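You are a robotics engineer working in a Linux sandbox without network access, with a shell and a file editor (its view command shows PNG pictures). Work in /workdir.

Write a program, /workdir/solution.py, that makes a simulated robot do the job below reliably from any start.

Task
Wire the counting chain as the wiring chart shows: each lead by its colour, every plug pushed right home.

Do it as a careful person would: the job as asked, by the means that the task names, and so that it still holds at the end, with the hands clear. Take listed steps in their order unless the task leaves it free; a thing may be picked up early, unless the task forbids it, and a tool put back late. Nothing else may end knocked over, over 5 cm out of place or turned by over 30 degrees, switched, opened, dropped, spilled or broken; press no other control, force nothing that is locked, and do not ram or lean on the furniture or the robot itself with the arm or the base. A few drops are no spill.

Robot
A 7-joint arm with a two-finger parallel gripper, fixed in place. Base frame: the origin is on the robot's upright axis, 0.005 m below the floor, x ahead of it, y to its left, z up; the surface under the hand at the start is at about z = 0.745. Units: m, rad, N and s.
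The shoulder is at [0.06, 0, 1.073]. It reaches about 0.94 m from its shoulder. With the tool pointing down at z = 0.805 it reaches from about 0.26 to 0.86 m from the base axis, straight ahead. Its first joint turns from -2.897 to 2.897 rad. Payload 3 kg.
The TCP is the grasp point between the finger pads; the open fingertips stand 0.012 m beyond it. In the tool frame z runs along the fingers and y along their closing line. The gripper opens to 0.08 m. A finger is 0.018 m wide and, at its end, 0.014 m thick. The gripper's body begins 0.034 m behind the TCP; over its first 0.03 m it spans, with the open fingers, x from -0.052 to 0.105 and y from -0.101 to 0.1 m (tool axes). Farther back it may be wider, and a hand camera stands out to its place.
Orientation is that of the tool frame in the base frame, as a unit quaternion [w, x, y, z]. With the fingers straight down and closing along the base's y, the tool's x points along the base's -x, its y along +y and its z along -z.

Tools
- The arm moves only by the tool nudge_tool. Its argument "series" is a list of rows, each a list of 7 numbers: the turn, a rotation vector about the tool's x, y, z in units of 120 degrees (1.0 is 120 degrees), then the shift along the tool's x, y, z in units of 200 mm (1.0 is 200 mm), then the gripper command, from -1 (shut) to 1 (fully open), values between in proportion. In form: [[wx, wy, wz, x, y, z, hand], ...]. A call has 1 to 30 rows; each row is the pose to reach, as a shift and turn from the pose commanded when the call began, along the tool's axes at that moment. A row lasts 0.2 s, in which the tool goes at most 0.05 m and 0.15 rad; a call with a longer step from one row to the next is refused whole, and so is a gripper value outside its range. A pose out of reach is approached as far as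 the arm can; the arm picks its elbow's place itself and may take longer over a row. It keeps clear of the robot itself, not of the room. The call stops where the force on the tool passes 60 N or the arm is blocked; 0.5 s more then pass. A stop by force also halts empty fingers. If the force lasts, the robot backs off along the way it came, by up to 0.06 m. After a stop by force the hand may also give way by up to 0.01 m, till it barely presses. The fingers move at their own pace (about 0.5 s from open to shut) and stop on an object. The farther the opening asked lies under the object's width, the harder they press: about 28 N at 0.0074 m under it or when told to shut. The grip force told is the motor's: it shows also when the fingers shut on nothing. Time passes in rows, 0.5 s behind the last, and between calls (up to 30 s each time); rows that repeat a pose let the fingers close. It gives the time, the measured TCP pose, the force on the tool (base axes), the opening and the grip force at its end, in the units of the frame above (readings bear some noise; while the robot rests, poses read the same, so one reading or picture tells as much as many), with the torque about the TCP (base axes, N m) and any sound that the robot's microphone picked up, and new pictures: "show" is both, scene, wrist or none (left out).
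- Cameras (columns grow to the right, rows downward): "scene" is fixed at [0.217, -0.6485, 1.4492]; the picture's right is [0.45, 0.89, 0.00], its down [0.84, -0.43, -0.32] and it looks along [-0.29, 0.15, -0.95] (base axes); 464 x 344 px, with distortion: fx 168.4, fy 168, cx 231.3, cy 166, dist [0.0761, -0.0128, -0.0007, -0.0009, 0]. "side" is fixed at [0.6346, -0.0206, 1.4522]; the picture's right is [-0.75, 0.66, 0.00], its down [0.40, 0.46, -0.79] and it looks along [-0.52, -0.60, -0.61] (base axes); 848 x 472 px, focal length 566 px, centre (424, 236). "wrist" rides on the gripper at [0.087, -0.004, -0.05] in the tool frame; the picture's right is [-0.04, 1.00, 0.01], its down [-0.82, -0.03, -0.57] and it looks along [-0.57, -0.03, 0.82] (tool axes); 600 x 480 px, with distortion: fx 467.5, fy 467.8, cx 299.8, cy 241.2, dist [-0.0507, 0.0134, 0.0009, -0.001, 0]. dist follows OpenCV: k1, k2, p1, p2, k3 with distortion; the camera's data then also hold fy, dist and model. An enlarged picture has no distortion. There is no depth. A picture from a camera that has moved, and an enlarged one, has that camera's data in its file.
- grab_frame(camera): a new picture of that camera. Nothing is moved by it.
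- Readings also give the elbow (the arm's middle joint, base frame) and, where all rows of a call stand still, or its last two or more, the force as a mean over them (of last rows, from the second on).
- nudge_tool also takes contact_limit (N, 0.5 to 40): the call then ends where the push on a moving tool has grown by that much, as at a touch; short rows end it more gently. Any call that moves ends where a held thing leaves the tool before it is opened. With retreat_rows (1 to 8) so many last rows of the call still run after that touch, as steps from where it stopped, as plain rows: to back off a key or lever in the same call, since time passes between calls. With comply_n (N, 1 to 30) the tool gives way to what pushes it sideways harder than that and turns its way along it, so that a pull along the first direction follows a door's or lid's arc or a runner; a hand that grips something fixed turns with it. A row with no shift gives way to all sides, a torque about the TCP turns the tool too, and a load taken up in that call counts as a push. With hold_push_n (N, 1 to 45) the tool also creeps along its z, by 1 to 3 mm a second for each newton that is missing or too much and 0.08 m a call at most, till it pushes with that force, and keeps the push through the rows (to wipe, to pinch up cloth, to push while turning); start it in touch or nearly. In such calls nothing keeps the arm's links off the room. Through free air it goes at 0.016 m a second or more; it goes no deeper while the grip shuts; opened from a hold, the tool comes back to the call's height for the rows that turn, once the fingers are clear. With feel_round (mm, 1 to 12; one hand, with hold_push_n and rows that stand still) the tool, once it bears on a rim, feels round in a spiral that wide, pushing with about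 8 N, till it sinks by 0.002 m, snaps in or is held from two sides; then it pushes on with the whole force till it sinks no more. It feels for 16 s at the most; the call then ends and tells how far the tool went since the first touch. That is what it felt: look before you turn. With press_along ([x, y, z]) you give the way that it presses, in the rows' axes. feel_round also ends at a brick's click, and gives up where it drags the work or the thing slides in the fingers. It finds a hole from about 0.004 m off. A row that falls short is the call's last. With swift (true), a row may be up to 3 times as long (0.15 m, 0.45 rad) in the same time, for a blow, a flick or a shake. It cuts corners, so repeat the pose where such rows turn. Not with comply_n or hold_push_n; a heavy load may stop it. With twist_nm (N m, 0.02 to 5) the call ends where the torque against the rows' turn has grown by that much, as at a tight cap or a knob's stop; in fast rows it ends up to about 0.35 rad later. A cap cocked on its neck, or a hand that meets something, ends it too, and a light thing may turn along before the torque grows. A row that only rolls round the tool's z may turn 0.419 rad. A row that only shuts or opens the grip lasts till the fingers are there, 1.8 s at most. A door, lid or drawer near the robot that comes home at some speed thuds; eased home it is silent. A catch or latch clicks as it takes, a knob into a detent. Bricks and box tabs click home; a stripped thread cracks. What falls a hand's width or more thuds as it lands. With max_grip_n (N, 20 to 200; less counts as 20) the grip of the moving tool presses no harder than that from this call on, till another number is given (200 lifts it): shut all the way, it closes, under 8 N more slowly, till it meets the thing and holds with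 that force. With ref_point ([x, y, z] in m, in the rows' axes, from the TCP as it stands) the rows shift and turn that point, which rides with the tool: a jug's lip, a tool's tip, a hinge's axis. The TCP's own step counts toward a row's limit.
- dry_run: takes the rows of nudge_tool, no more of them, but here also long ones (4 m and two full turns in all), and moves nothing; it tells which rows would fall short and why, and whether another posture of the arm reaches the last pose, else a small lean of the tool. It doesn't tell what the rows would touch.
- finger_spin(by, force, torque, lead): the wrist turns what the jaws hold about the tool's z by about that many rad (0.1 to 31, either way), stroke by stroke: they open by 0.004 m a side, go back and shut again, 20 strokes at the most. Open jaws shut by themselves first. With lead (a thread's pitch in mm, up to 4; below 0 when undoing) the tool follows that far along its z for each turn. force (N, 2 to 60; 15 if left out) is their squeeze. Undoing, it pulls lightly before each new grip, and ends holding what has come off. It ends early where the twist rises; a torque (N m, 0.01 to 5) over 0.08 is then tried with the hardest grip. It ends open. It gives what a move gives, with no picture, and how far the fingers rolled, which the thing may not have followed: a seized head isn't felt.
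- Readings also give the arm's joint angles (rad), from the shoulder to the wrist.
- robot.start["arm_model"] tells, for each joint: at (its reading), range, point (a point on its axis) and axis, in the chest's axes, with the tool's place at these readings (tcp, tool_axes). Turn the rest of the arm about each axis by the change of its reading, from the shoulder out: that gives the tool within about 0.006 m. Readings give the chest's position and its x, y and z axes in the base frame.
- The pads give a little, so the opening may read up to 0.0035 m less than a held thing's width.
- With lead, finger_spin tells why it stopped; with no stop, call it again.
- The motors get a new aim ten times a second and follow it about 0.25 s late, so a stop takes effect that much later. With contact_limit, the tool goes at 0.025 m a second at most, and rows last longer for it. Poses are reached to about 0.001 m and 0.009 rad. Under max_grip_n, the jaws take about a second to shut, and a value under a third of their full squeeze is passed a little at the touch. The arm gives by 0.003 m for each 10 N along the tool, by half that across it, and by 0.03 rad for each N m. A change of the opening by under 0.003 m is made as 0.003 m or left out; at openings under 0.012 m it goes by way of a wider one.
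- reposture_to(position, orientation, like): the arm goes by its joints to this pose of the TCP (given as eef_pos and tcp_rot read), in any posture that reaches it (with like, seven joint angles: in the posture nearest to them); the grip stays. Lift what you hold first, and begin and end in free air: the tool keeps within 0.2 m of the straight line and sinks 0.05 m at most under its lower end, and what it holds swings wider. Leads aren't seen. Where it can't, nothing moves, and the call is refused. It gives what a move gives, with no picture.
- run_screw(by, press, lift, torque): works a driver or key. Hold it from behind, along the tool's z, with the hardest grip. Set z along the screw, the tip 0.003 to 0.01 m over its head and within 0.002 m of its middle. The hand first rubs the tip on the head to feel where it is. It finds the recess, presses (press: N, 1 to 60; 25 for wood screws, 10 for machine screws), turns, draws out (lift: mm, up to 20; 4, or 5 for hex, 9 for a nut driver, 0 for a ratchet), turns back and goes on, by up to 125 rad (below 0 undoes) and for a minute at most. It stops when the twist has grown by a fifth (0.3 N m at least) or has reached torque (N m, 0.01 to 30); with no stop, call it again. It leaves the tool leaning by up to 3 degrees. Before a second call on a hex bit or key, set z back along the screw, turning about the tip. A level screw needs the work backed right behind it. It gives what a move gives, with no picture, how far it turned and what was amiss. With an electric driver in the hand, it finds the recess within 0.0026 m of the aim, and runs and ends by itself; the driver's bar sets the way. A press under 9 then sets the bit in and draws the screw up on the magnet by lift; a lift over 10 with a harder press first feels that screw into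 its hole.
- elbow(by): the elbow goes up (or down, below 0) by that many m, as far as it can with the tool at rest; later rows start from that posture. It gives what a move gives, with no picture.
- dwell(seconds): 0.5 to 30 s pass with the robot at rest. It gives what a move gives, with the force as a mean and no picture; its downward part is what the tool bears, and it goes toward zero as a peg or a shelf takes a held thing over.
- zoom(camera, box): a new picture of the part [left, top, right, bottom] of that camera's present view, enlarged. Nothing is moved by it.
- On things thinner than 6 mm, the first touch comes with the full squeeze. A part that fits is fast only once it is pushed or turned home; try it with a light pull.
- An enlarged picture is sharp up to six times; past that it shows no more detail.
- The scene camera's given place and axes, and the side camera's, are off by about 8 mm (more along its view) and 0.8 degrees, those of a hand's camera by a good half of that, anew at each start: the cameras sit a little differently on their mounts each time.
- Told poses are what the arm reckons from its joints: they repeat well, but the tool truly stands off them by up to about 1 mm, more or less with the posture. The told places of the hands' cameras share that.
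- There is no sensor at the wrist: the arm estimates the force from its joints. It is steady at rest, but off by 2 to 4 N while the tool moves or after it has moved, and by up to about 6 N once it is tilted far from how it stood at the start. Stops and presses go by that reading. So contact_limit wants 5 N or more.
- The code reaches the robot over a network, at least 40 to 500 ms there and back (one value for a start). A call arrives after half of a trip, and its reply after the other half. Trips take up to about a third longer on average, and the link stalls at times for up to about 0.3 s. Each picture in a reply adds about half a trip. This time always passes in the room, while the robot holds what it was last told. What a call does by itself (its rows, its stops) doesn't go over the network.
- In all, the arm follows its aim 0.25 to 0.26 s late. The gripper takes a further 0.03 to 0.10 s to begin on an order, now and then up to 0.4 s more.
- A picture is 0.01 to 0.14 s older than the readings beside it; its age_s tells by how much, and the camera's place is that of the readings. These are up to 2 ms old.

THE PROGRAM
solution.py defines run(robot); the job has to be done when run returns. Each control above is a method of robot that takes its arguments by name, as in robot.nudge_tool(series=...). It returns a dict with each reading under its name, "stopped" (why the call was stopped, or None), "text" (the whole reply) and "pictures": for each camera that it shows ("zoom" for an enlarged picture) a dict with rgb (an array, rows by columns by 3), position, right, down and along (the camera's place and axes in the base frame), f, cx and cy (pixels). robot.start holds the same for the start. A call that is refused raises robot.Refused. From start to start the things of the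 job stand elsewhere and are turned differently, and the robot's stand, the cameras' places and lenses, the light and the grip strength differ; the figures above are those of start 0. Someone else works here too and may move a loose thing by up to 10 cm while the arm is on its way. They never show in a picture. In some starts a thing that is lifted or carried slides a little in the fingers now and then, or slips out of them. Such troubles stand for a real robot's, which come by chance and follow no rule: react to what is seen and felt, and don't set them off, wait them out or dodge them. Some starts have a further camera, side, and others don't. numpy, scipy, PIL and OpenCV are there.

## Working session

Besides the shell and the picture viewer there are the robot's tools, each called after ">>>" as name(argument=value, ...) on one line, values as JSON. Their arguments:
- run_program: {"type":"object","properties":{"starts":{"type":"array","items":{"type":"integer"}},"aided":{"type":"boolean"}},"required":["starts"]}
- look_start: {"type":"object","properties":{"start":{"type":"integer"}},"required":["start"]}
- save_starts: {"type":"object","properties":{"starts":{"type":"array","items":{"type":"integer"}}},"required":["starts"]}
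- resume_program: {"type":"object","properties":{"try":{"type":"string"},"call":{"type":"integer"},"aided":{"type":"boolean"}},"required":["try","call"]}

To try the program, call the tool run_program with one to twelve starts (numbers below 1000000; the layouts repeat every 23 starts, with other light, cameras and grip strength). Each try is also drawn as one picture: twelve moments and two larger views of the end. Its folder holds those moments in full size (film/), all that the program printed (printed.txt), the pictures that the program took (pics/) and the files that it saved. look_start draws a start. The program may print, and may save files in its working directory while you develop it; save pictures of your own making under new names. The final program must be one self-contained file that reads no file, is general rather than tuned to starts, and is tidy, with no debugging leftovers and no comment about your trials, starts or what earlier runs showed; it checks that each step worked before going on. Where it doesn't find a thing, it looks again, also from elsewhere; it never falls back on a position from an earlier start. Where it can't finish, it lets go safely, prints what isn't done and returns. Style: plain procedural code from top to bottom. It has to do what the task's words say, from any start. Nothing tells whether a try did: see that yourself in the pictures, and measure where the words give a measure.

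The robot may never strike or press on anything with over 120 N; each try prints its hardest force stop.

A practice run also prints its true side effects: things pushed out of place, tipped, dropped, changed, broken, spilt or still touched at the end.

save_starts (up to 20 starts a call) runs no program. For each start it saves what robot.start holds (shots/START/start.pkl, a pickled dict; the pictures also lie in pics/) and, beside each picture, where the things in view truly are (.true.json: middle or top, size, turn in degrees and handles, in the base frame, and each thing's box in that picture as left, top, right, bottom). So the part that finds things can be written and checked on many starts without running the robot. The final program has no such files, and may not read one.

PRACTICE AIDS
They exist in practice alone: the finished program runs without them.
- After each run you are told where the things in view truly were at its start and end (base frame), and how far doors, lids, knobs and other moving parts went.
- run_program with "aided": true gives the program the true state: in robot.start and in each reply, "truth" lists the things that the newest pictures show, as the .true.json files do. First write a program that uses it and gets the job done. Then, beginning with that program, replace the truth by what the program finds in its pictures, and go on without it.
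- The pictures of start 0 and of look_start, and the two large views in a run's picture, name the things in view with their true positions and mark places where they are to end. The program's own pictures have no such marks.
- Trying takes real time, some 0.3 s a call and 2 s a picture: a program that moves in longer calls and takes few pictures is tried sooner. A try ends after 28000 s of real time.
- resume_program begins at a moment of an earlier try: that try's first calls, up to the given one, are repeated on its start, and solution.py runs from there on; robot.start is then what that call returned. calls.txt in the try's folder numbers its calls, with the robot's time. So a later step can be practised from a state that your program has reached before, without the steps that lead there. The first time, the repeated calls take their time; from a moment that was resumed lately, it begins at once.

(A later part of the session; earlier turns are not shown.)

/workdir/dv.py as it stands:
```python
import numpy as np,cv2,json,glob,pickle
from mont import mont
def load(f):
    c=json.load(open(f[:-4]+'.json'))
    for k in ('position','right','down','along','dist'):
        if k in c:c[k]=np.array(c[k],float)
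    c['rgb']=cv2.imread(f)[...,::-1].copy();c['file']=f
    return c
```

```bash
cd /workdir && cat src/60_plan.py src/65_look.py
```

```text
# ---------------------------------------------------------------- room for the hand

def hand_outline(opening):
    """Points on the hand's outer edges, in the tool frame."""
    body = [(side * x, y, z) for x, z in ((0.018, -0.036), (0.023, -0.06), (0.025, -0.1)) for side in (-1, 1)
            for y in np.linspace(-0.103, 0.103, 17)]
    block = [(-0.053, y, z) for y in (-0.022, 0.0, 0.022) for z in (-0.046, -0.083)]
    camera = [(x, y, z) for x, z in ((0.075, -0.06), (0.098, -0.049), (0.113, -0.072)) for y in (-0.018, 0.0, 0.018)]
    fingers = [(x, side * (opening / 2 + y), z) for y, z in ((0.0, 0.012), (0.014, 0.012), (0.026, -0.025))
               for x in (-0.009, 0.009) for side in (-1, 1)]
    return np.array(body + block + camera + fingers)


def clearance(points, earlier=()):
    """The least distance from a set of points to the rack, the plugs in it and the table's two ends.

    Here and below, the leads named in `earlier` are taken to be plugged in by then."""
    blocks = [(-0.33, 0.33, 0.0, BOX_TOP), (-0.21, -0.08, -0.03, 0.165), (-0.362, 0.362, 0.006, 0.012),
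              (-9.0, -TABLE_END, 9.0, 9.0), (TABLE_END, 9.0, 9.0, 9.0)]
    blocks += [(SOCKET_U[socket] - 0.008, SOCKET_U[socket] + 0.008, 0.05, 0.053)
               for socket in S["plugged"].union(*(CHART[colour] for colour in earlier))]
    u, v, w = np.moveaxis(to_bench(points), -1, 0)
    return np.min([np.maximum(np.maximum(left - u, u - right), np.maximum(v - front, w - top)).min(-1)
                   for left, right, front, top in blocks], axis=0)


def hand_room(position, axes, opening, earlier=()):
    return clearance(position + hand_outline(opening) @ axes.T, earlier)


def at_height(point, height):
    return np.r_[point[:2], S["rack"][2] + height]


def touch_height(tilt):
    """The TCP's height over the table when the fingertips touch it."""
    return 0.0123 * np.cos(tilt) + 0.009 * np.sin(tilt)


def patch(image, point, heading, along, across):
    """How many square millimetres of a map lie in a rectangle laid out from a point and a heading."""
    a, b = np.meshgrid(np.arange(*along, 0.002), np.arange(*across, 0.002))
    points = point + a[..., None] * unit(heading) + b[..., None] * unit(heading + np.pi / 2)
    return 4 * sample(image, cells(points)).sum()


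def stroke(image, points, width, value):
    cv2.polylines(image, [np.rint(cells(np.array(points))).astype(np.int32)], False, value, width)


def others(bench, plugs, cable, earlier=()):
    """Maps of all that lies on the table, and of the plugs alone, but for these plugs and this stretch of cable."""
    own, bodies = bench["masks"][plugs[0]["colour"]].copy(), np.zeros(MAP_U.shape, np.float32)
    foreign = sum(mask for colour, mask in bench["masks"].items() if colour not in earlier) - own
    stroke(own, cable, 14, 0)
    for plug in plugs:
        stroke(own, [plug["place"], tail(plug)], 26, 0)
        stroke(foreign, [plug["place"], plug["place"] + TIP * plug_axis(plug)], 16, 0)
    for lead in bench["leads"]:
        for other in lead["plugs"]:
            if lead["colour"] not in earlier and all(other is not plug for plug in plugs):
                stroke(bodies, [other["place"] + ahead * plug_axis(other) for ahead in (-0.015, 0.012)], 14, 1)
    return np.minimum(own + foreign + bodies, 1), bodies


def free_space(image):
    """A map of the distance to the nearest thing in a map."""
    return cv2.distanceTransform((image < 0.5).astype(np.uint8), cv2.DIST_L2, 3) / 1000


def finished():
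    return [colour for colour, sockets in CHART.items() if S["plugged"].issuperset(sockets)]


def arch_depth(points, earlier=()):
    """How deep points lie in the ground that the plugged leads hang over."""
    u, v, _ = np.moveaxis(to_bench(points), -1, 0)
    depth = np.full(u.shape, -1.0)
    for colour in finished() + list(earlier):
        left, right = SOCKET_U[list(CHART[colour])]
        depth = np.maximum(depth, np.minimum(np.minimum(u - left, right - u) + 0.01, 0.225 - 0.24 * (right - left) - v))
    return depth


def repeats(kind, point):
    return sum(done == kind and np.linalg.norm((place - point)[:2]) < 0.015 for done, place in S["tried"])


def can_reach(point, heading, tilt):
    """Whether the hand can come straight down onto this point of the table, clear of the robot's own body."""
    key = (*point[:2].round(3), round(heading, 2), tilt)
    if key not in S["reach"]:
        radii = np.linalg.norm((np.array([point, point - 0.15 * unit(heading)]) - S["shoulder"])[:, :2], axis=1)
        S["reach"][key] = radii.min() > 0.3 and posture_above(at_height(point, 0.01), tool_axes(heading, tilt),
                                                              SAFE_HEIGHT - 0.01) is not None
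    return S["reach"][key]


# ---------------------------------------------------------------- choosing what to do

def grasp_heading(plug, margin, earlier=()):
    """The heading in which the leaning hand can take this plug off the table, or None."""
    position = at_height(grip_point(plug), touch_height(TILT))
    for heading in plug["heading"] + np.radians([0, -6, 6, -12, 12] + ([] if margin else [-17, 17])):
        if (abs(wrap(heading - S["rack"][3])) < 2.7 and -2.2 < wrap(heading - bearing(position))
                and hand_room(position, tool_axes(heading, TILT), PLUG_OPENING, earlier) > 0.004 + margin
                and can_reach(position, heading, TILT)):
            return heading
    return None


def awkwardness(bench, plug, earlier=()):
    """From 0 to 4: how ill a plug lies to be taken as it is; from 2.5 on it has to be drawn clear first."""
    if not plug["seen"] or grasp_heading(plug, 0.003, earlier) is None:
        return 4.0
    everything, bodies = others(bench, [plug], plug["cable"][:16], earlier)
    point, span = grip_point(plug), PLUG_OPENING / 2 + 0.015
    area = (patch(everything, point, plug["heading"], (-0.008, 0.012), (-span, span))
            + patch(bodies, point, plug["heading"], (-0.012, 0.018), (-span, span))
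            + patch(bodies, point, plug["heading"], (-0.12, -0.1), (-0.016, 0.016)))
    return min(4.0, area / 5 + 1.3 * repeats("plug", plug["place"]))


def lie_cost(spots, headings, space, earlier=()):
    """How badly a plug would lie with its barrel at each of these spots."""
    ahead, aside, above = (hand_outline(PLUG_OPENING) @ tool_axes(0.0, TILT).T).T[..., None]
    room = clearance(spots[:, None] + ahead * unit(headings)[:, None] + aside * unit(headings + np.pi / 2)[:, None]
                     + (above + 0.013) * UP, earlier)
    at_grip, at_sleeve = sample(space, cells(np.stack([spots, spots + 0.025 * unit(headings)])))
    radius, slant = np.linalg.norm((spots - S["shoulder"])[:, :2], axis=1), wrap(headings - bearing(spots))
    return (3 * ramp(room, 0.04, 0.0) + 20 * np.maximum(-room, 0)
            + 2 * ramp(at_grip, 0.035, 0.015) + ramp(at_grip, 0.07, 0.03) + 0.5 * ramp(at_sleeve, 0.03, 0.008)
            + 3 * ramp(np.abs(slant - 0.2), 1.7, 2.6) + 3 * ramp(radius - 0.1 * np.cos(slant), 0.72, 0.80)
            + 3 * ramp(radius + 0.25 * np.minimum(slant ** 2, 0.7), 0.56, 0.48)
            + 4 * ramp(arch_depth(spots, earlier), -0.05, 0.02) + 4 * ramp(np.abs(to_bench(spots)[:, 0]), 0.39, 0.52))


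def plan_landing(bench, lead, earlier=()):
    """How to lay a hoisted lead down on the way to a socket: (cost, that socket, its course from the free end)."""
    space = free_space(others(bench, lead["plugs"], lead["cable"], earlier)[0])
    left, right = CHART[lead["colour"]]
    side, skew, bend = (a.ravel() for a in np.meshgrid((1, -1), np.arange(-0.6, 0.81, 0.1), np.arange(0.8, 2.61, 0.1)))
    sockets = np.where(side > 0, left, right)
    arc = np.arange(0, CABLE + TAIL + TIP, 0.005)
    headings = S["rack"][3] + np.pi + side * (skew + bend * np.minimum(arc / CABLE, 1)[:, None])
    courses = on_bench(SOCKET_U[sockets], SEATED + TAIL, 0) + np.cumsum(0.005 * unit(headings.T), axis=0)
    costs = lie_cost(courses[-8], headings[-1], space, earlier) + (skew - 0.1) ** 2 + 0.5 * (bend - 1.6) ** 2
    best = costs.argmin()
    return costs[best], sockets[best], courses[::-1, best]


def hold_options(point, course, on_barrel, in_the_way, own):
    """Ways to take hold of a cable or barrel that runs this way, the best first: (cost, heading, slant, tilt, opening)."""
    holds = []
    for slant in np.radians([0, -15, 15] if on_barrel else [0, -20, 20, -35, 35, -50, 50, -60, 60, -70, 70]):
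        for tilt, half_finger in ((0.0, 0.009), (0.45, 0.005)):
            opening = 2 * ((0.0115 if on_barrel else 0.007) + half_finger * abs(np.sin(slant))) / np.cos(slant)
            for heading in course + slant + np.array([0, np.pi]):
                if (opening > 0.08 or not -1.8 < wrap(heading - bearing(point)) < 2.2
                        or hand_room(at_height(point, touch_height(tilt)), tool_axes(heading, tilt), opening) < 0.005):
                    continue
                along, inner = (-half_finger - 0.002, half_finger + 0.003), opening / 2
                area = (patch(in_the_way, point, heading, along, (-inner - 0.017, inner + 0.017))
                        + patch(own, point, heading, along, (inner, inner + 0.015))
                        + patch(own, point, heading, along, (-inner - 0.015, -inner)))
                holds.append((slant ** 2 + 2 * tilt + 5 * min(1.0, area / 50), heading, slant, tilt, opening))
    return sorted(holds)


def draw_pose(plan, part):
    """The tool's pose when that part of a draw is done."""
    return (at_height(plan["point"] + part * (plan["end"] - plan["point"]), plan["height"]),
            tool_axes(plan["heading"] + part ** 2 * plan["turn"], plan["tilt"] * (1 - part ** 2)))


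def draw_options(bench, lead, plug):
    """Ways to draw a plug, by its barrel or by the cable close behind it, to where it can be taken."""
    cable, own, facing = plug["cable"], bench["masks"][plug["colour"]], S["rack"][3]
    everything, bodies = others(bench, [plug], cable[:40])
    space = free_space(everything)
    showing = sample(cv2.dilate(own, np.ones((3, 3))), cells(cable)[None])[0] > 0.5
    places = [(cable[i], direction(cable[i - 2] - cable[i + 2]), 0.005 * i)
              for i in range(3, min(32, len(cable) - 2), 2) if showing[i - 1:i + 2].all()]
    if plug["seen"]:
        places.append((at_height(plug["place"] - 0.01 * plug_axis(plug), 0.002), plug["heading"], 0.01 - TAIL))
    lengths, turns = (a.ravel() for a in np.meshgrid(np.arange(0.03, 0.28, 0.015), np.radians(np.arange(0, 360, 10))))
    plans = []
    for point, course, behind in places:
        on_barrel, ends = behind < 0, point + lengths[:, None] * unit(turns)
        # The cable swings about a point further back; the plug is laid down nearly in line with it.
        pivot = cable[min(len(cable) - 1, int((behind + 0.2) / 0.005))]
        relaxed = wrap(direction(ends - pivot) - facing)
        headings = facing + relaxed - np.sign(relaxed) * np.clip(np.abs(relaxed) - 1.4, 0, 0.8)
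        slack = np.linalg.norm(point - pivot) - np.linalg.norm(ends - pivot, axis=1)
        costs = (lie_cost(ends + (behind + TAIL - GRIP_BACK) * unit(headings), headings, space)
                 + 15 * max(0.0, behind - 0.02) + 2 * repeats("draw", point)
                 + 4 * ramp(arch_depth(point), -0.02, 0.02) + 12 * lengths + 1.5 * ramp(lengths, 0.07, 0.03)
                 + 2 * ramp(slack, 0.0, 0.1) + ramp(sample(space, cells(ends)[None])[0], 0.02, 0.008))
        if lead["anchor"] is not None:
            costs[np.linalg.norm(ends - lead["anchor"], axis=1) > CABLE - behind - 0.02] = np.inf
        for cost, heading, slant, tilt, opening in hold_options(point, course, on_barrel,
                                                                bodies if on_barrel else everything, own)[:2]:
            for choice in np.argsort(costs)[:4]:
                wanted = wrap(headings[choice] - course) - slant
                off = wrap(heading - bearing(point)) + wrap(bearing(point) - bearing(ends[choice]))
                turn = np.clip(off + wanted, -1.8, 2.4) - off
                plans.append({"cost": costs[choice] + cost + abs(wanted - turn), "plug": plug, "on_barrel": on_barrel,
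                              "point": point, "end": ends[choice], "heading": heading, "turn": turn, "tilt": tilt,
                              "opening": opening, "height": 0.09 if behind < 0.05 or arch_depth(point) > 0 else 0.05})
                dbg(plans[-1].update(s=round(behind * 1000), final=round(np.degrees(wrap(headings[choice] - facing)))), quiet=True)
    return plans


def plan_draw(bench, lead):
    """The best way to draw one of a lead's plugs clear that the arm can follow, or None."""
    plans = [plan for plug in lead["plugs"] for plan in draw_options(bench, lead, plug) if np.isfinite(plan["cost"])]
    for plan in sorted(plans, key=lambda plan: plan["cost"]):
        way = [draw_pose(plan, part) for part in np.linspace(0, 1, 10)]
        if (all(hand_room(*pose, 0.02) > 0.005 for pose in way) and posture(*way[5]) is not None
                and can_reach(plan["point"], plan["heading"], plan["tilt"])
                and can_reach(plan["end"], plan["heading"] + plan["turn"], 0.0)):
            return plan
    return None


def best_plug(bench, lead, earlier=()):
    """The plug to take a lead by, and the trouble to be expected with it."""
    def trouble(plug):
        awkward = awkwardness(bench, plug, earlier)
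        cornered = (awkward >= 2.5) * ramp(to_bench(plug["place"])[1], 0.1, 0.02) * (1 + len(earlier))
        pinned = any(np.linalg.norm(spots - plug["place"], axis=1).min() < 0.06
                     for colour, spots in lead["under"].items() if colour not in earlier)
        overhung = ramp(arch_depth(plug["cable"][:20], earlier), -0.05, 0.02)
        cramped = ramp(np.linalg.norm((plug["place"] - S["shoulder"])[:2]), 0.48, 0.32)
        return awkward + 2 * cornered + 2 * pinned + 4.5 * overhung[0] + 1.5 * overhung[-1] + cramped

    return min(((plug, trouble(plug)) for plug in lead["plugs"]), key=lambda choice: choice[1])


def rank_leads(bench):
    """The leads that are left, each ranked by the least trouble that all of them give if it comes first."""
    leads = {lead["colour"]: lead for lead in bench["leads"]}

    @functools.lru_cache(maxsize=None)
    def trouble(colour, earlier):
        lead, done = leads[colour], earlier | {colour}
        return (best_plug(bench, lead, earlier)[1] + min(3.0, plan_landing(bench, lead, earlier)[0])
                + 3 * len(lead["under"].keys() - earlier) + 8 * max(0.0, arch_depth(lead["cable"], earlier).max())
                + min((trouble(other, done) for other in leads.keys() - done), default=0.0))

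    def rank(lead):
        setbacks = max(0, S["steps"].count(lead["colour"]) - 5)
        dbg(lead["colour"], *[(p["seen"], to_bench(p["place"])[:2].round(3).tolist(), round(np.degrees(wrap(p["heading"] - S["rack"][3]))), round(float(awkwardness(bench, p)), 1)) for p in lead["plugs"]], 'len', len(lead["cable"]), 'under', *lead["under"], 'trouble', float(trouble(lead["colour"], frozenset())))
        return trouble(lead["colour"], frozenset()) - 20 * (lead["anchor"] is not None) + 8 * setbacks

    return sorted(bench["leads"], key=rank)


def choose_step(bench):
    """The next thing to do, as a function and its plan, or None."""
    for lead in rank_leads(bench):
        plug = best_plug(bench, lead)[0]
        plan = plan_draw(bench, lead) if awkwardness(bench, plug) >= 2.5 else None
        if plan is not None:
            return draw_clear, plan
        if plug["seen"] and repeats("plug", plug["place"]) < 4 and grasp_heading(plug, 0.0) is not None:
            if lead["anchor"] is not None:
                return plug_in, {"plug": plug, "socket": min(set(CHART[lead["colour"]]) - S["plugged"]), "course": None}
            _, socket, course = plan_landing(bench, lead)
            return plug_in, {"plug": plug, "socket": socket, "course": course, "under": lead["under"]}
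    return None


# ---------------------------------------------------------------- looking at the table

def look_down_at(point):
    """A close picture of a spot on the table from above, or None."""
    u, v, _ = to_bench(point)
    point = on_bench(np.clip(u, 0.12 - TABLE_END, TABLE_END - 0.12), v, 0)
    for heading in (S["rack"][3], bearing(point)):
        for slope in (0.25, 0.4, 0.55, 0.7):
            axes = tool_axes(heading, slope - 0.55)
            lens = axes @ S["lens"]
            eye = point - (SAFE_HEIGHT + lens[2]) * np.tan(slope) * unit(heading)
            if posture(at_height(eye - lens, SAFE_HEIGHT), axes) is not None:
                return look() if travel(at_height(eye - lens, SAFE_HEIGHT), axes) else None
    return None


def overview(spots):
    """Pictures from high up; each shows the table from its spot (u, v) toward the robot."""
    pictures = []
    for u, v in sorted(spots, reverse=bool(to_bench(S["tcp"])[0] > 0)):
        for back in (0.38, 0.32, 0.44, 0.26):
            axes = tool_axes(S["rack"][3], np.arctan2(back, 0.5) - np.arctan(1.2))
            if travel(on_bench(u, v + back, 0.5) - axes @ S["lens"], axes, slack=0.05):
                pictures.append(look())
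                break
    return pictures


def read_lead(masks, pictures, colour):
    """A lead that isn't plugged in at both ends: its cable, its loose plugs and where others lie over it."""
    empty = [socket for socket in CHART[colour] if socket not in S["plugged"]]
    anchor = on_bench(SOCKET_U[sum(CHART[colour]) - empty[0]], 0.03, 0.002) if len(empty) == 1 else None
    plugs = []
    for plug in detect_plugs(masks, colour)[:len(empty)]:
        nearest = min(pictures, key=lambda picture: np.linalg.norm(picture["position"] - plug["place"]))
        plugs.append(dict(refine_plug(plug, [nearest]) or plug, seen=True))
    ends = [tail(plug) for plug in plugs] + ([] if anchor is None else [anchor])
    while len(ends) < 2:
        # A plug that can't be made out is taken to lie where its cable ends.
        row, column = np.unravel_index(cv2.blur(masks[colour], (25, 25)).argmax(), MAP_U.shape)
        course = trace_cable(masks, colour, None, ends[0] if ends else from_cells(column, row, 0.002))
        if len(course) < 12 or masks[colour].sum() < 300:
            return None
        pointing = course[0] - course[5]
        plugs.insert(0, {"colour": colour, "seen": False, "place": course[0], "pitch": 0.0,
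                         "heading": np.arctan2(pointing[1], pointing[0])})
        ends.insert(0, tail(plugs[0]))
    cable = trace_cable(masks, colour, *ends)
    for plug, course in zip(plugs, (cable, cable[::-1])):
        plug["cable"] = course
    dense = ndimage.zoom(cable, (4, 1), order=1)
    shown = {other: sample(mask, cells(dense)[None])[0] for other, mask in masks.items()}
    solid = {other: sample(cv2.blur(mask, (21, 21)), cells(dense)[None])[0] > 0.12 for other, mask in masks.items()}
    under = {other: dense[solid[other] & (shown[other] > shown[colour] + 0.4)] for other in masks}
    return {"colour": colour, "cable": cable, "plugs": plugs, "anchor": anchor,
            "under": {other: spots for other, spots in under.items() if len(spots)}}


def read_table(pictures):
    masks = table_map(pictures)
    leads = [read_lead(masks, pictures, colour) for colour in CHART if colour not in finished()]
    return {"masks": masks, "leads": [lead for lead in leads if lead],
            "whole": all(lead and all(plug["seen"] for plug in lead["plugs"]) for lead in leads)}


def survey_table():
    """Look over the table, and further afield if a plug is missing."""
    pictures = overview([(-0.2, -0.02), (0.2, -0.02)])
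    bench = read_table(pictures)
    if bench["whole"]:
        return bench
    dbg('NOTE missing')
    return read_table(pictures + overview([(-0.36, -0.04), (-0.16, 0.14), (0.0, -0.08), (0.2, 0.14), (0.4, -0.04)]))
```

```bash
cd /workdir && cat f.sh; ./f.sh 013_start6 60 128 | cut -c1-170
```

```text
#!/bin/bash
# f.sh run from to : log lines between two calls
awk -v a=$2 -v b=$3 '/^[0-9]/{n=$1} n>=a&&n<=b' runs/$1/dev.txt | sed 's/stops so far.*//; s/(the readings.*//; s/stopped in row [0-9]*: the force on the tool changed.*/TOUCH/; s/nudge line<//; s/repos travel</R /; s/ t=[0-9.]*//; s/, /,/g' | cut -c1-150
60 touch_down<run p=[-274.8,139.8,15.2] F=[1.8,0.2,5.3] w=23.0  
   # touch 0.0
61 touch_down<run p=[-274.7,139.8,15.2] F=[0.2,-1.0,-0.4] w=22.9  
62 grip<run p=[-274.6,139.8,15.4] F=[0.4,-1.3,-0.3] w=13.0  
63 run<run p=[-275.1,140.4,60.2] F=[-0.7,-0.3,-1.6] w=13.0  
64 run<run p=[-275.3,51.9,53.6] F=[0.6,-0.2,-0.3] w=13.0  
65 grab_ TRUTH<run<run  
   # STEP 0 0 [([-275,34,44],91),([98,167,7],90)]
66 haul<find_hole p=[-275.6,45.9,52.5] F=[0.7,0.8,0.0] w=13.0  
67 find_hole<run p=[-275.1,38.0,52.2] F=[0.2,-0.6,-0.6] w=13.0  
68 grab_ TRUTH<find_hole<run  
   # p [([-275,21,43],91),([98,167,7],90)]
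69 find_hole<run p=[-275.5,36.8,52.3] F=[0.1,2.4,-1.4] w=13.0  
70 grab_ TRUTH<find_hole<run  
   # p [([-275,20,43],91),([98,167,7],90)]
71 find_hole<run p=[-275.8,36.4,52.5] F=[2.1,7.7,-0.8] w=13.0  
72 grab_ TRUTH<find_hole<run  
   # p [([-276,19,43],91),([98,167,7],90)]
73 find_hole<run p=[-276.3,36.1,53.0] F=[3.0,10.4,0.1] w=13.0  
74 grab_ TRUTH<find_hole<run  
   # p [([-276,19,43],91),([98,167,7],90)]
75 find_hole<run p=[-276.3,36.1,53.0] F=[3.9,16.4,2.1] w=13.0  
76 grab_ TRUTH<find_hole<run  
   # p [([-276,19,44],91),([98,167,7],90)]
   # NOTE miss 36.1 16
77 find_hole<run p=[-275.5,46.2,52.7] F=[0.7,-0.7,-1.4] w=13.0  
78 haul<find_hole p=[-275.4,46.5,48.5] F=[-0.6,-1.0,-0.2] w=13.0  
79 find_hole<run p=[-275.2,38.6,48.2] F=[-0.3,-0.1,-0.9] w=13.0  
80 grab_ TRUTH<find_hole<run  
   # p [([-275,21,39],91),([98,167,7],90)]
81 find_hole<run p=[-275.9,38.0,48.1] F=[0.4,4.2,-0.9] w=13.0  
82 grab_ TRUTH<find_hole<run  
   # p [([-276,21,39],91),([98,167,7],90)]
83 find_hole<run p=[-276.2,38.0,48.1] F=[2.3,11.4,-0.0] w=13.0  
84 grab_ TRUTH<find_hole<run  
   # p [([-276,21,39],91),([98,167,7],90)]
85 find_hole<run p=[-276.8,38.2,47.9] F=[2.8,16.3,0.5] w=13.0  
86 grab_ TRUTH<find_hole<run  
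   # p [([-277,21,38],91),([98,167,7],90)]
   # NOTE miss 38.2 16
87 find_hole<run p=[-275.9,46.2,48.1] F=[-0.2,-0.1,-0.5] w=13.0  
88 haul<find_hole p=[-275.1,46.2,55.6] F=[-0.2,-0.7,-1.8] w=13.0  
89 find_hole<run p=[-275.5,38.2,56.2] F=[0.3,-0.6,-0.7] w=13.0  
90 grab_ TRUTH<find_hole<run  
   # p [([-275,21,47],91),([98,167,7],90)]
91 find_hole<run p=[-275.5,36.9,55.6] F=[0.4,1.8,-1.4] w=13.0  
92 grab_ TRUTH<find_hole<run  
   # p [([-275,20,46],91),([98,167,7],90)]
93 find_hole<run p=[-276.1,36.3,55.4] F=[1.2,6.5,-1.4] w=13.0  
94 grab_ TRUTH<find_hole<run  
   # p [([-276,19,46],91),([98,167,7],90)]
95 find_hole<run p=[-276.3,35.9,55.2] F=[3.0,8.9,-2.2] w=13.0  
96 grab_ TRUTH<find_hole<run  
   # p [([-276,19,46],91),([98,167,7],90)]
97 find_hole<run p=[-276.3,34.9,54.5] F=[4.4,12.9,-1.7] w=13.0  
98 grab_ TRUTH<find_hole<run  
   # p [([-276,18,45],91),([98,167,7],90)]
99 push_home<run p=[-276.3,34.6,54.0] F=[6.8,13.8,2.1] w=13.0  
100 grab_ TRUTH<push_home<run  
   # p [([-276,17,45],91),([98,167,7],90)]
101 push_home<run p=[-276.4,33.1,53.8] F=[7.4,15.9,3.3] w=13.0  
102 grab_ TRUTH<push_home<run  
   # p [([-276,16,44],91),([98,167,7],90)]
103 push_home<run p=[-276.5,32.8,53.8] F=[8.2,19.4,4.1] w=13.0  
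104 grab_ TRUTH<push_home<run  
   # p [([-276,15,44],91),([98,167,7],90)]
105 push_home<run p=[-276.4,32.3,54.0] F=[7.5,20.9,1.3] w=13.0  
106 grab_ TRUTH<push_home<run  
   # p [([-276,15,45],91),([98,167,7],90)]
107 push_home<run p=[-276.5,32.2,53.7] F=[10.0,24.2,7.1] w=13.0  
108 grab_ TRUTH<push_home<run  
   # p [([-276,15,44],92),([98,167,7],90)]
109 push_home<run p=[-276.4,32.1,54.1] F=[6.3,20.1,-1.3] w=13.0  
110 grab_ TRUTH<push_home<run  
   # p [([-276,15,45],91),([98,167,7],90)]
111 push_home<run p=[-277.0,32.0,53.0] F=[10.8,27.7,10.3] w=13.0  
112 grab_ TRUTH<push_home<run  
   # p [([-276,15,44],93),([98,167,7],90)]
113 push_home<run p=[-277.0,31.9,53.2] F=[6.6,24.3,3.5] w=13.0  
114 grab_ TRUTH<push_home<run  
   # p [([-276,15,44],92),([98,167,7],90)]
115 push_home<run p=[-277.0,31.7,53.2] F=[7.9,29.3,4.5] w=13.0  
116 grab_ TRUTH<push_home<run  
   # p [([-276,15,44],92),([98,167,7],90)]
117 push_home<run p=[-277.1,31.2,53.3] F=[10.6,32.9,5.1] w=13.0  
118 grab_ TRUTH<push_home<run  
   # p [([-276,14,44],92),([98,167,7],90)]
119 push_home<run p=[-277.1,30.7,53.2] F=[11.9,39.1,5.3] w=13.0  
120 grab_ TRUTH<push_home<run  
   # p [([-276,14,44],93),([98,167,7],90)]
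121 push_home<run p=[-277.1,30.6,53.0] F=[12.8,44.8,5.8] w=13.0  
122 grab_ TRUTH<push_home<run  
   # p [([-276,14,44],93),([98,167,7],90)]
123 push_home<run p=[-277.2,29.3,52.7] F=[14.7,45.7,5.7] w=13.1  
124 grab_ TRUTH<push_home<run  
   # p [([-276,14,44],93),([98,167,7],90)]
   # NOTE stuck [-2.2,29.3,-0.5] 46 0
125 run<run p=[-276.2,29.4,52.1] F=[-2.7,1.3,-2.8] w=13.1  
126 run<run p=[-275.8,29.5,52.3] F=[-4.6,-6.1,-3.5] w=13.0  
127 run<run p=[-275.8,33.0,51.9] F=[-2.4,-4.9,-2.4] w=13.0  
128 run<run p=[-274.9,37.8,52.6] F=[-0.2,-0.5,-0.7] w=13.0  
```

```bash
cd /workdir && ./f.sh 013_start7 404 530 | cut -c1-150 | grep -v '^ *#' | head -130
```

```text
404 grab_ TRUTH<run<run  
405 haul<find_hole p=[-275.1,45.9,51.7] F=[-0.7,1.8,1.3] w=12.9  
406 find_hole<run p=[-275.4,37.7,51.6] F=[-0.1,0.7,2.1] w=12.9  
407 grab_ TRUTH<find_hole<run  
408 find_hole<run p=[-275.6,37.4,52.0] F=[0.6,5.1,3.2] w=12.9  
409 grab_ TRUTH<find_hole<run  
410 find_hole<run p=[-275.5,37.1,52.4] F=[2.3,11.5,5.3] w=12.9  
411 grab_ TRUTH<find_hole<run  
412 find_hole<run p=[-275.4,36.6,53.1] F=[4.3,15.2,7.0] w=12.9  
413 grab_ TRUTH<find_hole<run  
414 find_hole<run p=[-275.4,45.8,51.6] F=[1.7,1.7,1.2] w=12.9  
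415 haul<find_hole p=[-275.3,45.6,48.2] F=[-0.7,0.7,2.9] w=12.9  
416 find_hole<run p=[-274.9,38.0,47.2] F=[-1.2,1.7,1.5] w=12.9  
417 grab_ TRUTH<find_hole<run  
418 find_hole<run p=[-275.8,38.0,46.9] F=[0.3,7.1,1.4] w=12.9  
419 grab_ TRUTH<find_hole<run  
420 find_hole<run p=[-276.2,37.9,46.9] F=[2.2,11.3,1.3] w=12.9  
421 grab_ TRUTH<find_hole<run  
422 find_hole<run p=[-276.3,37.8,47.1] F=[3.2,16.7,2.2] w=12.9  
423 grab_ TRUTH<find_hole<run  
424 find_hole<run p=[-275.5,45.9,47.5] F=[-0.2,-1.2,2.6] w=12.9  
425 haul<find_hole p=[-275.0,45.9,55.2] F=[-0.1,-1.1,1.9] w=12.9  
426 find_hole<run p=[-274.9,38.0,55.1] F=[-0.3,0.2,1.0] w=12.9  
427 grab_ TRUTH<find_hole<run  
428 find_hole<run p=[-275.1,36.0,55.3] F=[0.1,2.1,2.4] w=12.9  
429 grab_ TRUTH<find_hole<run  
430 find_hole<run p=[-275.0,35.4,55.2] F=[0.2,5.5,1.9] w=12.9  
431 grab_ TRUTH<find_hole<run  
432 find_hole<run p=[-275.0,34.7,54.8] F=[2.2,7.8,2.6] w=12.9  
433 grab_ TRUTH<find_hole<run  
434 push_home<run p=[-274.8,33.6,54.4] F=[2.8,7.0,6.3] w=12.9  
435 grab_ TRUTH<push_home<run  
436 push_home<run p=[-274.7,33.1,54.3] F=[4.1,9.8,6.9] w=12.9  
437 grab_ TRUTH<push_home<run  
438 push_home<run p=[-275.1,32.1,54.3] F=[6.1,14.1,7.0] w=12.9  
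439 grab_ TRUTH<push_home<run  
440 push_home<run p=[-275.0,31.8,53.8] F=[7.0,20.1,8.3] w=13.0  
441 grab_ TRUTH<push_home<run  
442 push_home<run p=[-275.0,31.7,53.9] F=[6.1,20.1,5.5] w=13.0  
443 grab_ TRUTH<push_home<run  
444 push_home<run p=[-275.0,31.7,53.7] F=[7.6,22.1,9.5] w=13.0  
445 grab_ TRUTH<push_home<run  
446 push_home<run p=[-274.9,31.5,54.0] F=[5.2,18.9,2.7] w=13.0  
447 grab_ TRUTH<push_home<run  
448 push_home<run p=[-275.0,28.7,54.3] F=[4.1,18.7,1.7] w=13.0  
449 grab_ TRUTH<push_home<run  
450 push_home<run p=[-274.9,28.3,54.4] F=[3.7,20.4,1.6] w=13.0  
451 grab_ TRUTH<push_home<run  
452 push_home<run p=[-275.1,27.0,53.8] F=[6.7,23.7,12.4] w=13.0  
453 grab_ TRUTH<push_home<run  
454 push_home<run p=[-275.1,27.0,53.9] F=[5.4,24.6,8.2] w=13.0  
455 grab_ TRUTH<push_home<run  
456 push_home<run p=[-275.2,26.9,54.0] F=[7.8,31.2,9.9] w=13.0  
457 grab_ TRUTH<push_home<run  
458 push_home<run p=[-275.2,26.9,54.0] F=[10.5,38.1,11.4] w=13.0  
459 grab_ TRUTH<push_home<run  
460 push_home<run p=[-275.2,26.8,54.0] F=[10.6,40.5,11.8] w=13.0  
461 grab_ TRUTH<push_home<run  
462 push_home<run p=[-275.0,26.6,54.2] F=[14.0,46.2,12.1] w=13.0  
463 grab_ TRUTH<push_home<run  
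464 run<run p=[-274.9,26.6,53.4] F=[-0.4,-5.2,2.5] w=12.9  
465 run<run p=[-274.8,26.6,53.3] F=[-3.3,-12.1,1.8] w=12.9  
466 run<run p=[-274.5,26.7,53.2] F=[-4.1,-20.4,0.9] w=12.9  
467 run<run p=[-273.8,30.1,53.0] F=[-5.1,-19.6,1.3] w=12.9  
468 run<run p=[-274.7,40.8,52.0] F=[0.6,-0.9,2.9] w=12.9  heard: pop
469 run<run p=[-274.5,42.6,52.0] F=[0.3,0.5,1.3] w=12.9  
470 run<run p=[-274.6,46.1,51.9] F=[-0.3,-1.6,1.1] w=12.9  
471 run<run p=[-274.9,49.0,52.3] F=[0.3,-1.0,2.0] w=12.9  
472 run<run p=[-274.6,52.8,52.1] F=[0.1,-0.3,3.3] w=12.9  
473 run<run p=[-274.1,79.8,49.5] F=[-0.9,1.1,2.7] w=12.9  
474 run<run p=[-275.3,80.5,16.7] F=[-1.5,-0.9,-0.2] w=12.9  
475 grip<run p=[-275.4,80.3,15.8] F=[-1.7,-1.3,0.1] w=19.9  
476 run<run p=[-274.6,80.5,88.5] F=[0.7,-1.8,2.0] w=19.9  
477 run<run p=[-275.5,80.5,89.1] F=[-1.2,0.9,-0.1] w=19.9  
478 dwell run<run<<module> p=[-275.4,80.5,88.8] F=[-1.2,1.0,-0.2] w=19.9  
479 grab_ look<run<run  
480 run<run p=[-277.6,80.0,59.1] F=[-0.6,1.2,-0.9] w=22.9  
481 touch_down<run p=[-277.1,80.1,32.4] F=[-0.6,-0.1,0.2] w=22.9  
482 touch_down<run p=[-277.8,80.3,14.7] F=[0.3,1.5,2.1] w=22.9 TOUCH
483 touch_down<run p=[-277.7,80.2,14.7] F=[0.3,1.3,1.7] w=22.9  
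484 run<run p=[-277.9,80.2,16.9] F=[-1.2,1.5,2.8] w=22.9  
485 grip<run p=[-277.9,80.2,16.8] F=[-1.0,0.8,2.2] w=13.0  
486 run<run p=[-277.1,80.3,59.6] F=[-0.1,0.2,1.6] w=13.0  
487 run<run p=[-274.4,51.6,53.3] F=[-1.0,-0.2,1.7] w=13.0  
488 grab_ TRUTH<run<run  
489 haul<find_hole p=[-274.7,45.7,51.7] F=[-0.1,1.2,1.4] w=13.0  
490 find_hole<run p=[-275.2,38.8,51.7] F=[0.5,1.4,0.4] w=13.0  
491 grab_ TRUTH<find_hole<run  
492 find_hole<run p=[-275.2,38.4,51.4] F=[0.3,5.2,-1.3] w=13.0  
493 grab_ TRUTH<find_hole<run  
494 find_hole<run p=[-275.0,36.9,50.3] F=[3.1,9.7,-0.0] w=13.0  
495 grab_ TRUTH<find_hole<run  
496 find_hole<run p=[-274.8,35.0,49.6] F=[1.3,10.2,-0.6] w=13.0  
497 grab_ TRUTH<find_hole<run  
498 find_hole<run p=[-274.9,34.5,49.8] F=[2.5,16.0,0.5] w=13.0  
499 grab_ TRUTH<find_hole<run  
500 push_home<run p=[-274.8,34.5,49.9] F=[-0.1,12.5,-2.0] w=13.0  
501 grab_ TRUTH<push_home<run  
502 push_home<run p=[-274.9,33.9,50.1] F=[1.1,18.0,-0.7] w=13.0  
503 grab_ TRUTH<push_home<run  
504 push_home<run p=[-274.9,33.4,50.2] F=[2.0,22.5,0.3] w=13.0  
505 grab_ TRUTH<push_home<run  
506 push_home<run p=[-275.0,33.2,50.5] F=[0.8,21.5,-2.6] w=13.0  
507 grab_ TRUTH<push_home<run  
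508 push_home<run p=[-275.0,32.8,50.3] F=[4.6,24.2,4.0] w=13.0  
509 grab_ TRUTH<push_home<run  
510 push_home<run p=[-275.0,32.6,50.6] F=[0.5,23.3,-3.9] w=13.0  
511 grab_ TRUTH<push_home<run  
512 push_home<run p=[-275.2,32.6,50.3] F=[6.9,30.3,8.5] w=12.9  
513 grab_ TRUTH<push_home<run  
514 push_home<run p=[-275.2,32.5,50.4] F=[5.6,28.8,4.3] w=12.9  
515 grab_ TRUTH<push_home<run  
516 push_home<run p=[-275.2,32.5,50.5] F=[5.5,33.2,3.5] w=12.9  
517 grab_ TRUTH<push_home<run  
518 push_home<run p=[-275.3,32.4,50.5] F=[8.5,40.8,6.1] w=13.0  
519 grab_ TRUTH<push_home<run  
520 push_home<run p=[-275.4,32.1,50.5] F=[10.3,45.6,6.2] w=13.0  
521 grab_ TRUTH<push_home<run  
522 run<run p=[-275.3,32.1,50.5] F=[1.2,14.5,0.8] w=13.0  
523 run<run p=[-275.1,32.1,50.6] F=[-1.7,5.2,-0.6] w=13.0  
524 run<run p=[-274.5,32.2,51.3] F=[-2.5,-4.8,-2.8] w=12.9  
525 run<run p=[-274.2,32.4,51.8] F=[-3.8,-12.9,-4.2] w=12.9  
526 run<run p=[-274.9,40.5,53.3] F=[0.0,-0.2,1.0] w=12.9  
527 run<run p=[-275.1,43.4,52.8] F=[-1.7,1.6,1.8] w=12.9  
528 run<run p=[-275.0,46.6,52.7] F=[0.7,0.1,2.9] w=12.9  
529 run<run p=[-274.8,48.7,52.5] F=[-1.3,0.8,2.0] w=12.9  
530 run<run p=[-275.0,52.0,52.9] F=[-0.3,1.3,0.3] w=12.9  
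```

```bash
cd /workdir && grep -n "def insert" -A48 src_v2/70_act.py; grep -rn "feel_round\|hold_push\|comply" src_v1 src_v2 *.py | grep -v solution | head; ls runs/012_start0 runs/013_start6
```

```text
runs/012_start0:
calls.txt
dev.txt
film
film.png
log.pkl
pics
printed.txt
solution.py

runs/013_start6:
calls.txt
dev.txt
film
film.png
log.pkl
pics
printed.txt
solution.py
```

```bash
cd /workdir && cat lib.py; cat ih.py; python3 - <<'E'
import pickle,numpy as np
d=pickle.load(open('runs/013_start7/log.pkl','rb'))
S=d['S'];f=S['rack'][3]
U=np.array([[np.sin(f),-np.cos(f),0],[-np.cos(f),-np.sin(f),0],[0,0,1]])
print(d['log'][500][2]['text'])
print(d['log'][500][2].keys())
print(d['log'][499][2]['text'])
for i in range(486,530):
    n,kw,r,st=d['log'][i]
    if 'torque' in r and n!='grab_frame':
        print(i+1,(U@(np.array(r['eef_pos'])-S['rack'][:3])*1000).round(1),(U@r.get('mean force',r['force'])).round(1),(U@r['torque']).round(2))
E
```

```text
import glob,pickle,json,sys,time
from dv import load,mont
for _f in sorted(glob.glob('/workdir/src/[0-8]*.py')): exec(compile(open(_f).read(),_f,'exec'))
def setup(s):
    S['model']={k:np.array(v,float) for k,v in s['arm_model'].items()};S['chest']=np.array(s['chest position']);S['chest_axes']=np.array(s['chest axes']).T
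    S['shoulder']=S['chest']+S['model']['point'][0];S['home']=np.array(s['eef_pos']);S['mount']=np.zeros(6)
import os
def open_run(d):
    """returns log entries with pictures loaded lazily"""
    L=pickle.load(open(d+'/log.pkl','rb'));S.clear();S.update(L['S'])
    fs=[f for f in sorted(glob.glob(d+'/pics/*_wrist.png'),key=lambda f:int(f.split('/')[-1].split('_')[0])) if not f.endswith('/000_wrist.png')]
    pics=[];k=0
    for i,(name,kw,r,st) in enumerate(L['log']):
        if 'tcp_rot' in r: tool=Rotation.from_quat(np.roll(r['tcp_rot'],-1)).as_matrix()
        if 'wrist' in r['pictures']:
            if k<len(fs):pics.append(dict(r['pictures']['wrist'],file=fs[k],on_hand=True,tool=tool,call=i+1,stack=st,truth=r.get('truth')))
            k+=1
    return L,pics
def rgb(p):
    p['rgb']=cv2.imread(p['file'])[...,::-1].copy();return p
def dbg(*a,quiet=False):quiet or print('   #',*[np.round(x,4).tolist() if isinstance(x,(np.ndarray,float)) else x for x in a])
COL=dict(red=(0,0,255),yellow=(0,200,230),blue=(255,60,0),green=(0,170,0))
def draw_map(masks,plugs=(),traces=()):
    im=np.full(MAP_U.shape+(3,),255.)
    for k,m in masks.items(): im=im*(1-m[...,None])+m[...,None]*COL[k]
    im=im.astype(np.uint8)
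    for p in plugs:
        a,b=cells(np.array([p['place']-.019*plug_axis(p),p['place']+.022*plug_axis(p)])).round().astype(int)
        cv2.arrowedLine(im,a,b,(0,0,0),1,tipLength=.3)
    for t in traces:
        for q in cells(t).round().astype(int)[::2]:cv2.circle(im,q,1,(0,0,0),-1)
    return im
from lib import *
for d in sys.argv[1:]:
    L,p=open_run(d);print(d);cur=[];pr=[]
    for i,(n,kw,r,st) in enumerate(L['log']):
        if 'tcp_rot' in r and n!='grab_frame':tcp=np.array(r['eef_pos']);R=Rotation.from_quat(np.roll(r['tcp_rot'],-1)).as_matrix()
        if st[0]=='TRUTH':
            for t in r.get('truth') or []:
                o=np.array(t['centre'])-tcp
                if 'plug' in t['name'] and np.linalg.norm(o)<0.04:
                    h=direction(R[:,2]);cur.append('%.0f,%.0f,%.0f/%d'%(1000*o@unit(h),1000*o@unit(h-np.pi/2),1000*o[2],t['tilt']))
        if st[1:3] in (['press','insert'],['press','push_home']):
            pr.append((to_bench(tcp)*1000,-np.array(r.get('mean force',r['force']))@unit(S['rack'][3]),'snap' in r['text']))
        elif pr:
            k=[x[2] for x in pr];k=k.index(True) if True in k else None
            print(' ',i,*([' '.join(c.split(',')[2] for c in cur[-10:])] if cur else []),'n%d'%len(cur),'F %.0f'%max([x[1] for x in pr[:k]]+[0]),'snap' if k is not None else '','v%.1f'%pr[-1][0][1]);pr=[];cur=[]
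taken
dict_keys(['stopped', 'text', 'taken', 'truth', 'pictures'])
clock: 557.3
eef_pos: [0.7095, 0.4831, 0.7942]
tcp_rot: [0.254, -0.036, 0.966, 0.01]
force: [-12.4, -0.9, -1.9]
mean force: [-12.45, -0.86, -2.0]
torque: [-0.12, 0.18, -0.13]
grip_width: 0.013
finger_force: 45.7
joint angles: [0.937, 1.098, -0.377, 1.302, -0.024, 0.382, 0.77]
elbow: [0.2719, 0.2369, 1.1489]
joints allow a turn about the tool's z of: [1.745, -4.887]
chest position: [-0.0002, 0.0001, 1.073]
chest axes: [[1.0, 0.0, 0.0002], [0.0, 1.0, 0.0], [-0.0002, 0.0, 1.0]]
487 [-274.4   51.6   53.3] [-1.  -0.2  1.7] [-0.1   0.11 -0.06]
489 [-274.7   45.7   51.7] [-0.1  1.2  1.4] [-0.1  -0.07  0.09]
490 [-275.2   38.8   51.7] [0.5 1.4 0.4] [-0.3   0.04  0.05]
492 [-275.2   38.4   51.4] [ 0.3  5.2 -1.3] [-0.28  0.02  0.02]
494 [-275.    36.9   50.3] [ 3.1  9.7 -0. ] [-0.32 -0.05  0.06]
496 [-274.8   35.    49.6] [ 1.3 10.2 -0.6] [-0.26  0.08 -0.14]
498 [-274.9   34.5   49.8] [ 2.5 16.   0.4] [-0.15  0.14 -0.24]
500 [-274.8   34.5   49.9] [-0.1 12.5 -2. ] [-0.19  0.11 -0.13]
502 [-274.9   33.9   50.1] [ 1.1 18.  -0.7] [-0.16  0.2  -0.26]
504 [-274.9   33.4   50.2] [ 2.  22.5  0.3] [-0.17  0.17 -0.26]
506 [-275.    33.2   50.5] [ 0.8 21.5 -2.6] [-0.25  0.17 -0.25]
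508 [-275.    32.8   50.3] [ 4.6 24.2  4. ] [-0.14 -0.01 -0.16]
510 [-275.    32.6   50.6] [ 0.5 23.3 -3.9] [-0.26  0.06 -0.1 ]
512 [-275.2   32.6   50.3] [ 6.9 30.3  8.5] [-0.06  0.12 -0.26]
514 [-275.2   32.5   50.4] [ 5.6 28.8  4.3] [-0.02  0.09 -0.26]
516 [-275.2   32.5   50.5] [ 5.5 33.2  3.5] [-0.09  0.09 -0.22]
518 [-275.3   32.4   50.5] [ 8.5 40.8  6.1] [-0.08  0.13 -0.25]
520 [-275.4   32.1   50.5] [10.3 45.6  6.2] [-0.08  0.02 -0.2 ]
522 [-275.3   32.1   50.5] [ 1.2 14.5  0.8] [-0.08 -0.07 -0.06]
523 [-275.1   32.1   50.6] [-1.7  5.2 -0.6] [-0.02 -0.02 -0.01]
524 [-274.5   32.2   51.3] [-2.5 -4.8 -2.8] [-0.01 -0.08  0.21]
525 [-274.2   32.4   51.8] [ -3.8 -12.9  -4.2] [ 0.05 -0.1   0.27]
526 [-274.9   40.5   53.3] [ 0.  -0.2  1. ] [-0.11 -0.02 -0.19]
527 [-275.1   43.4   52.8] [-1.7  1.6  1.8] [-0.05  0.26 -0.2 ]
528 [-275.    46.6   52.7] [0.7 0.1 2.9] [-0.08 -0.01  0.01]
529 [-274.8   48.7   52.5] [-1.3  0.8  2. ] [ 0.2   0.1  -0.08]
530 [-275.    52.    52.9] [-0.3  1.3  0.3] [0.21 0.02 0.07]
```

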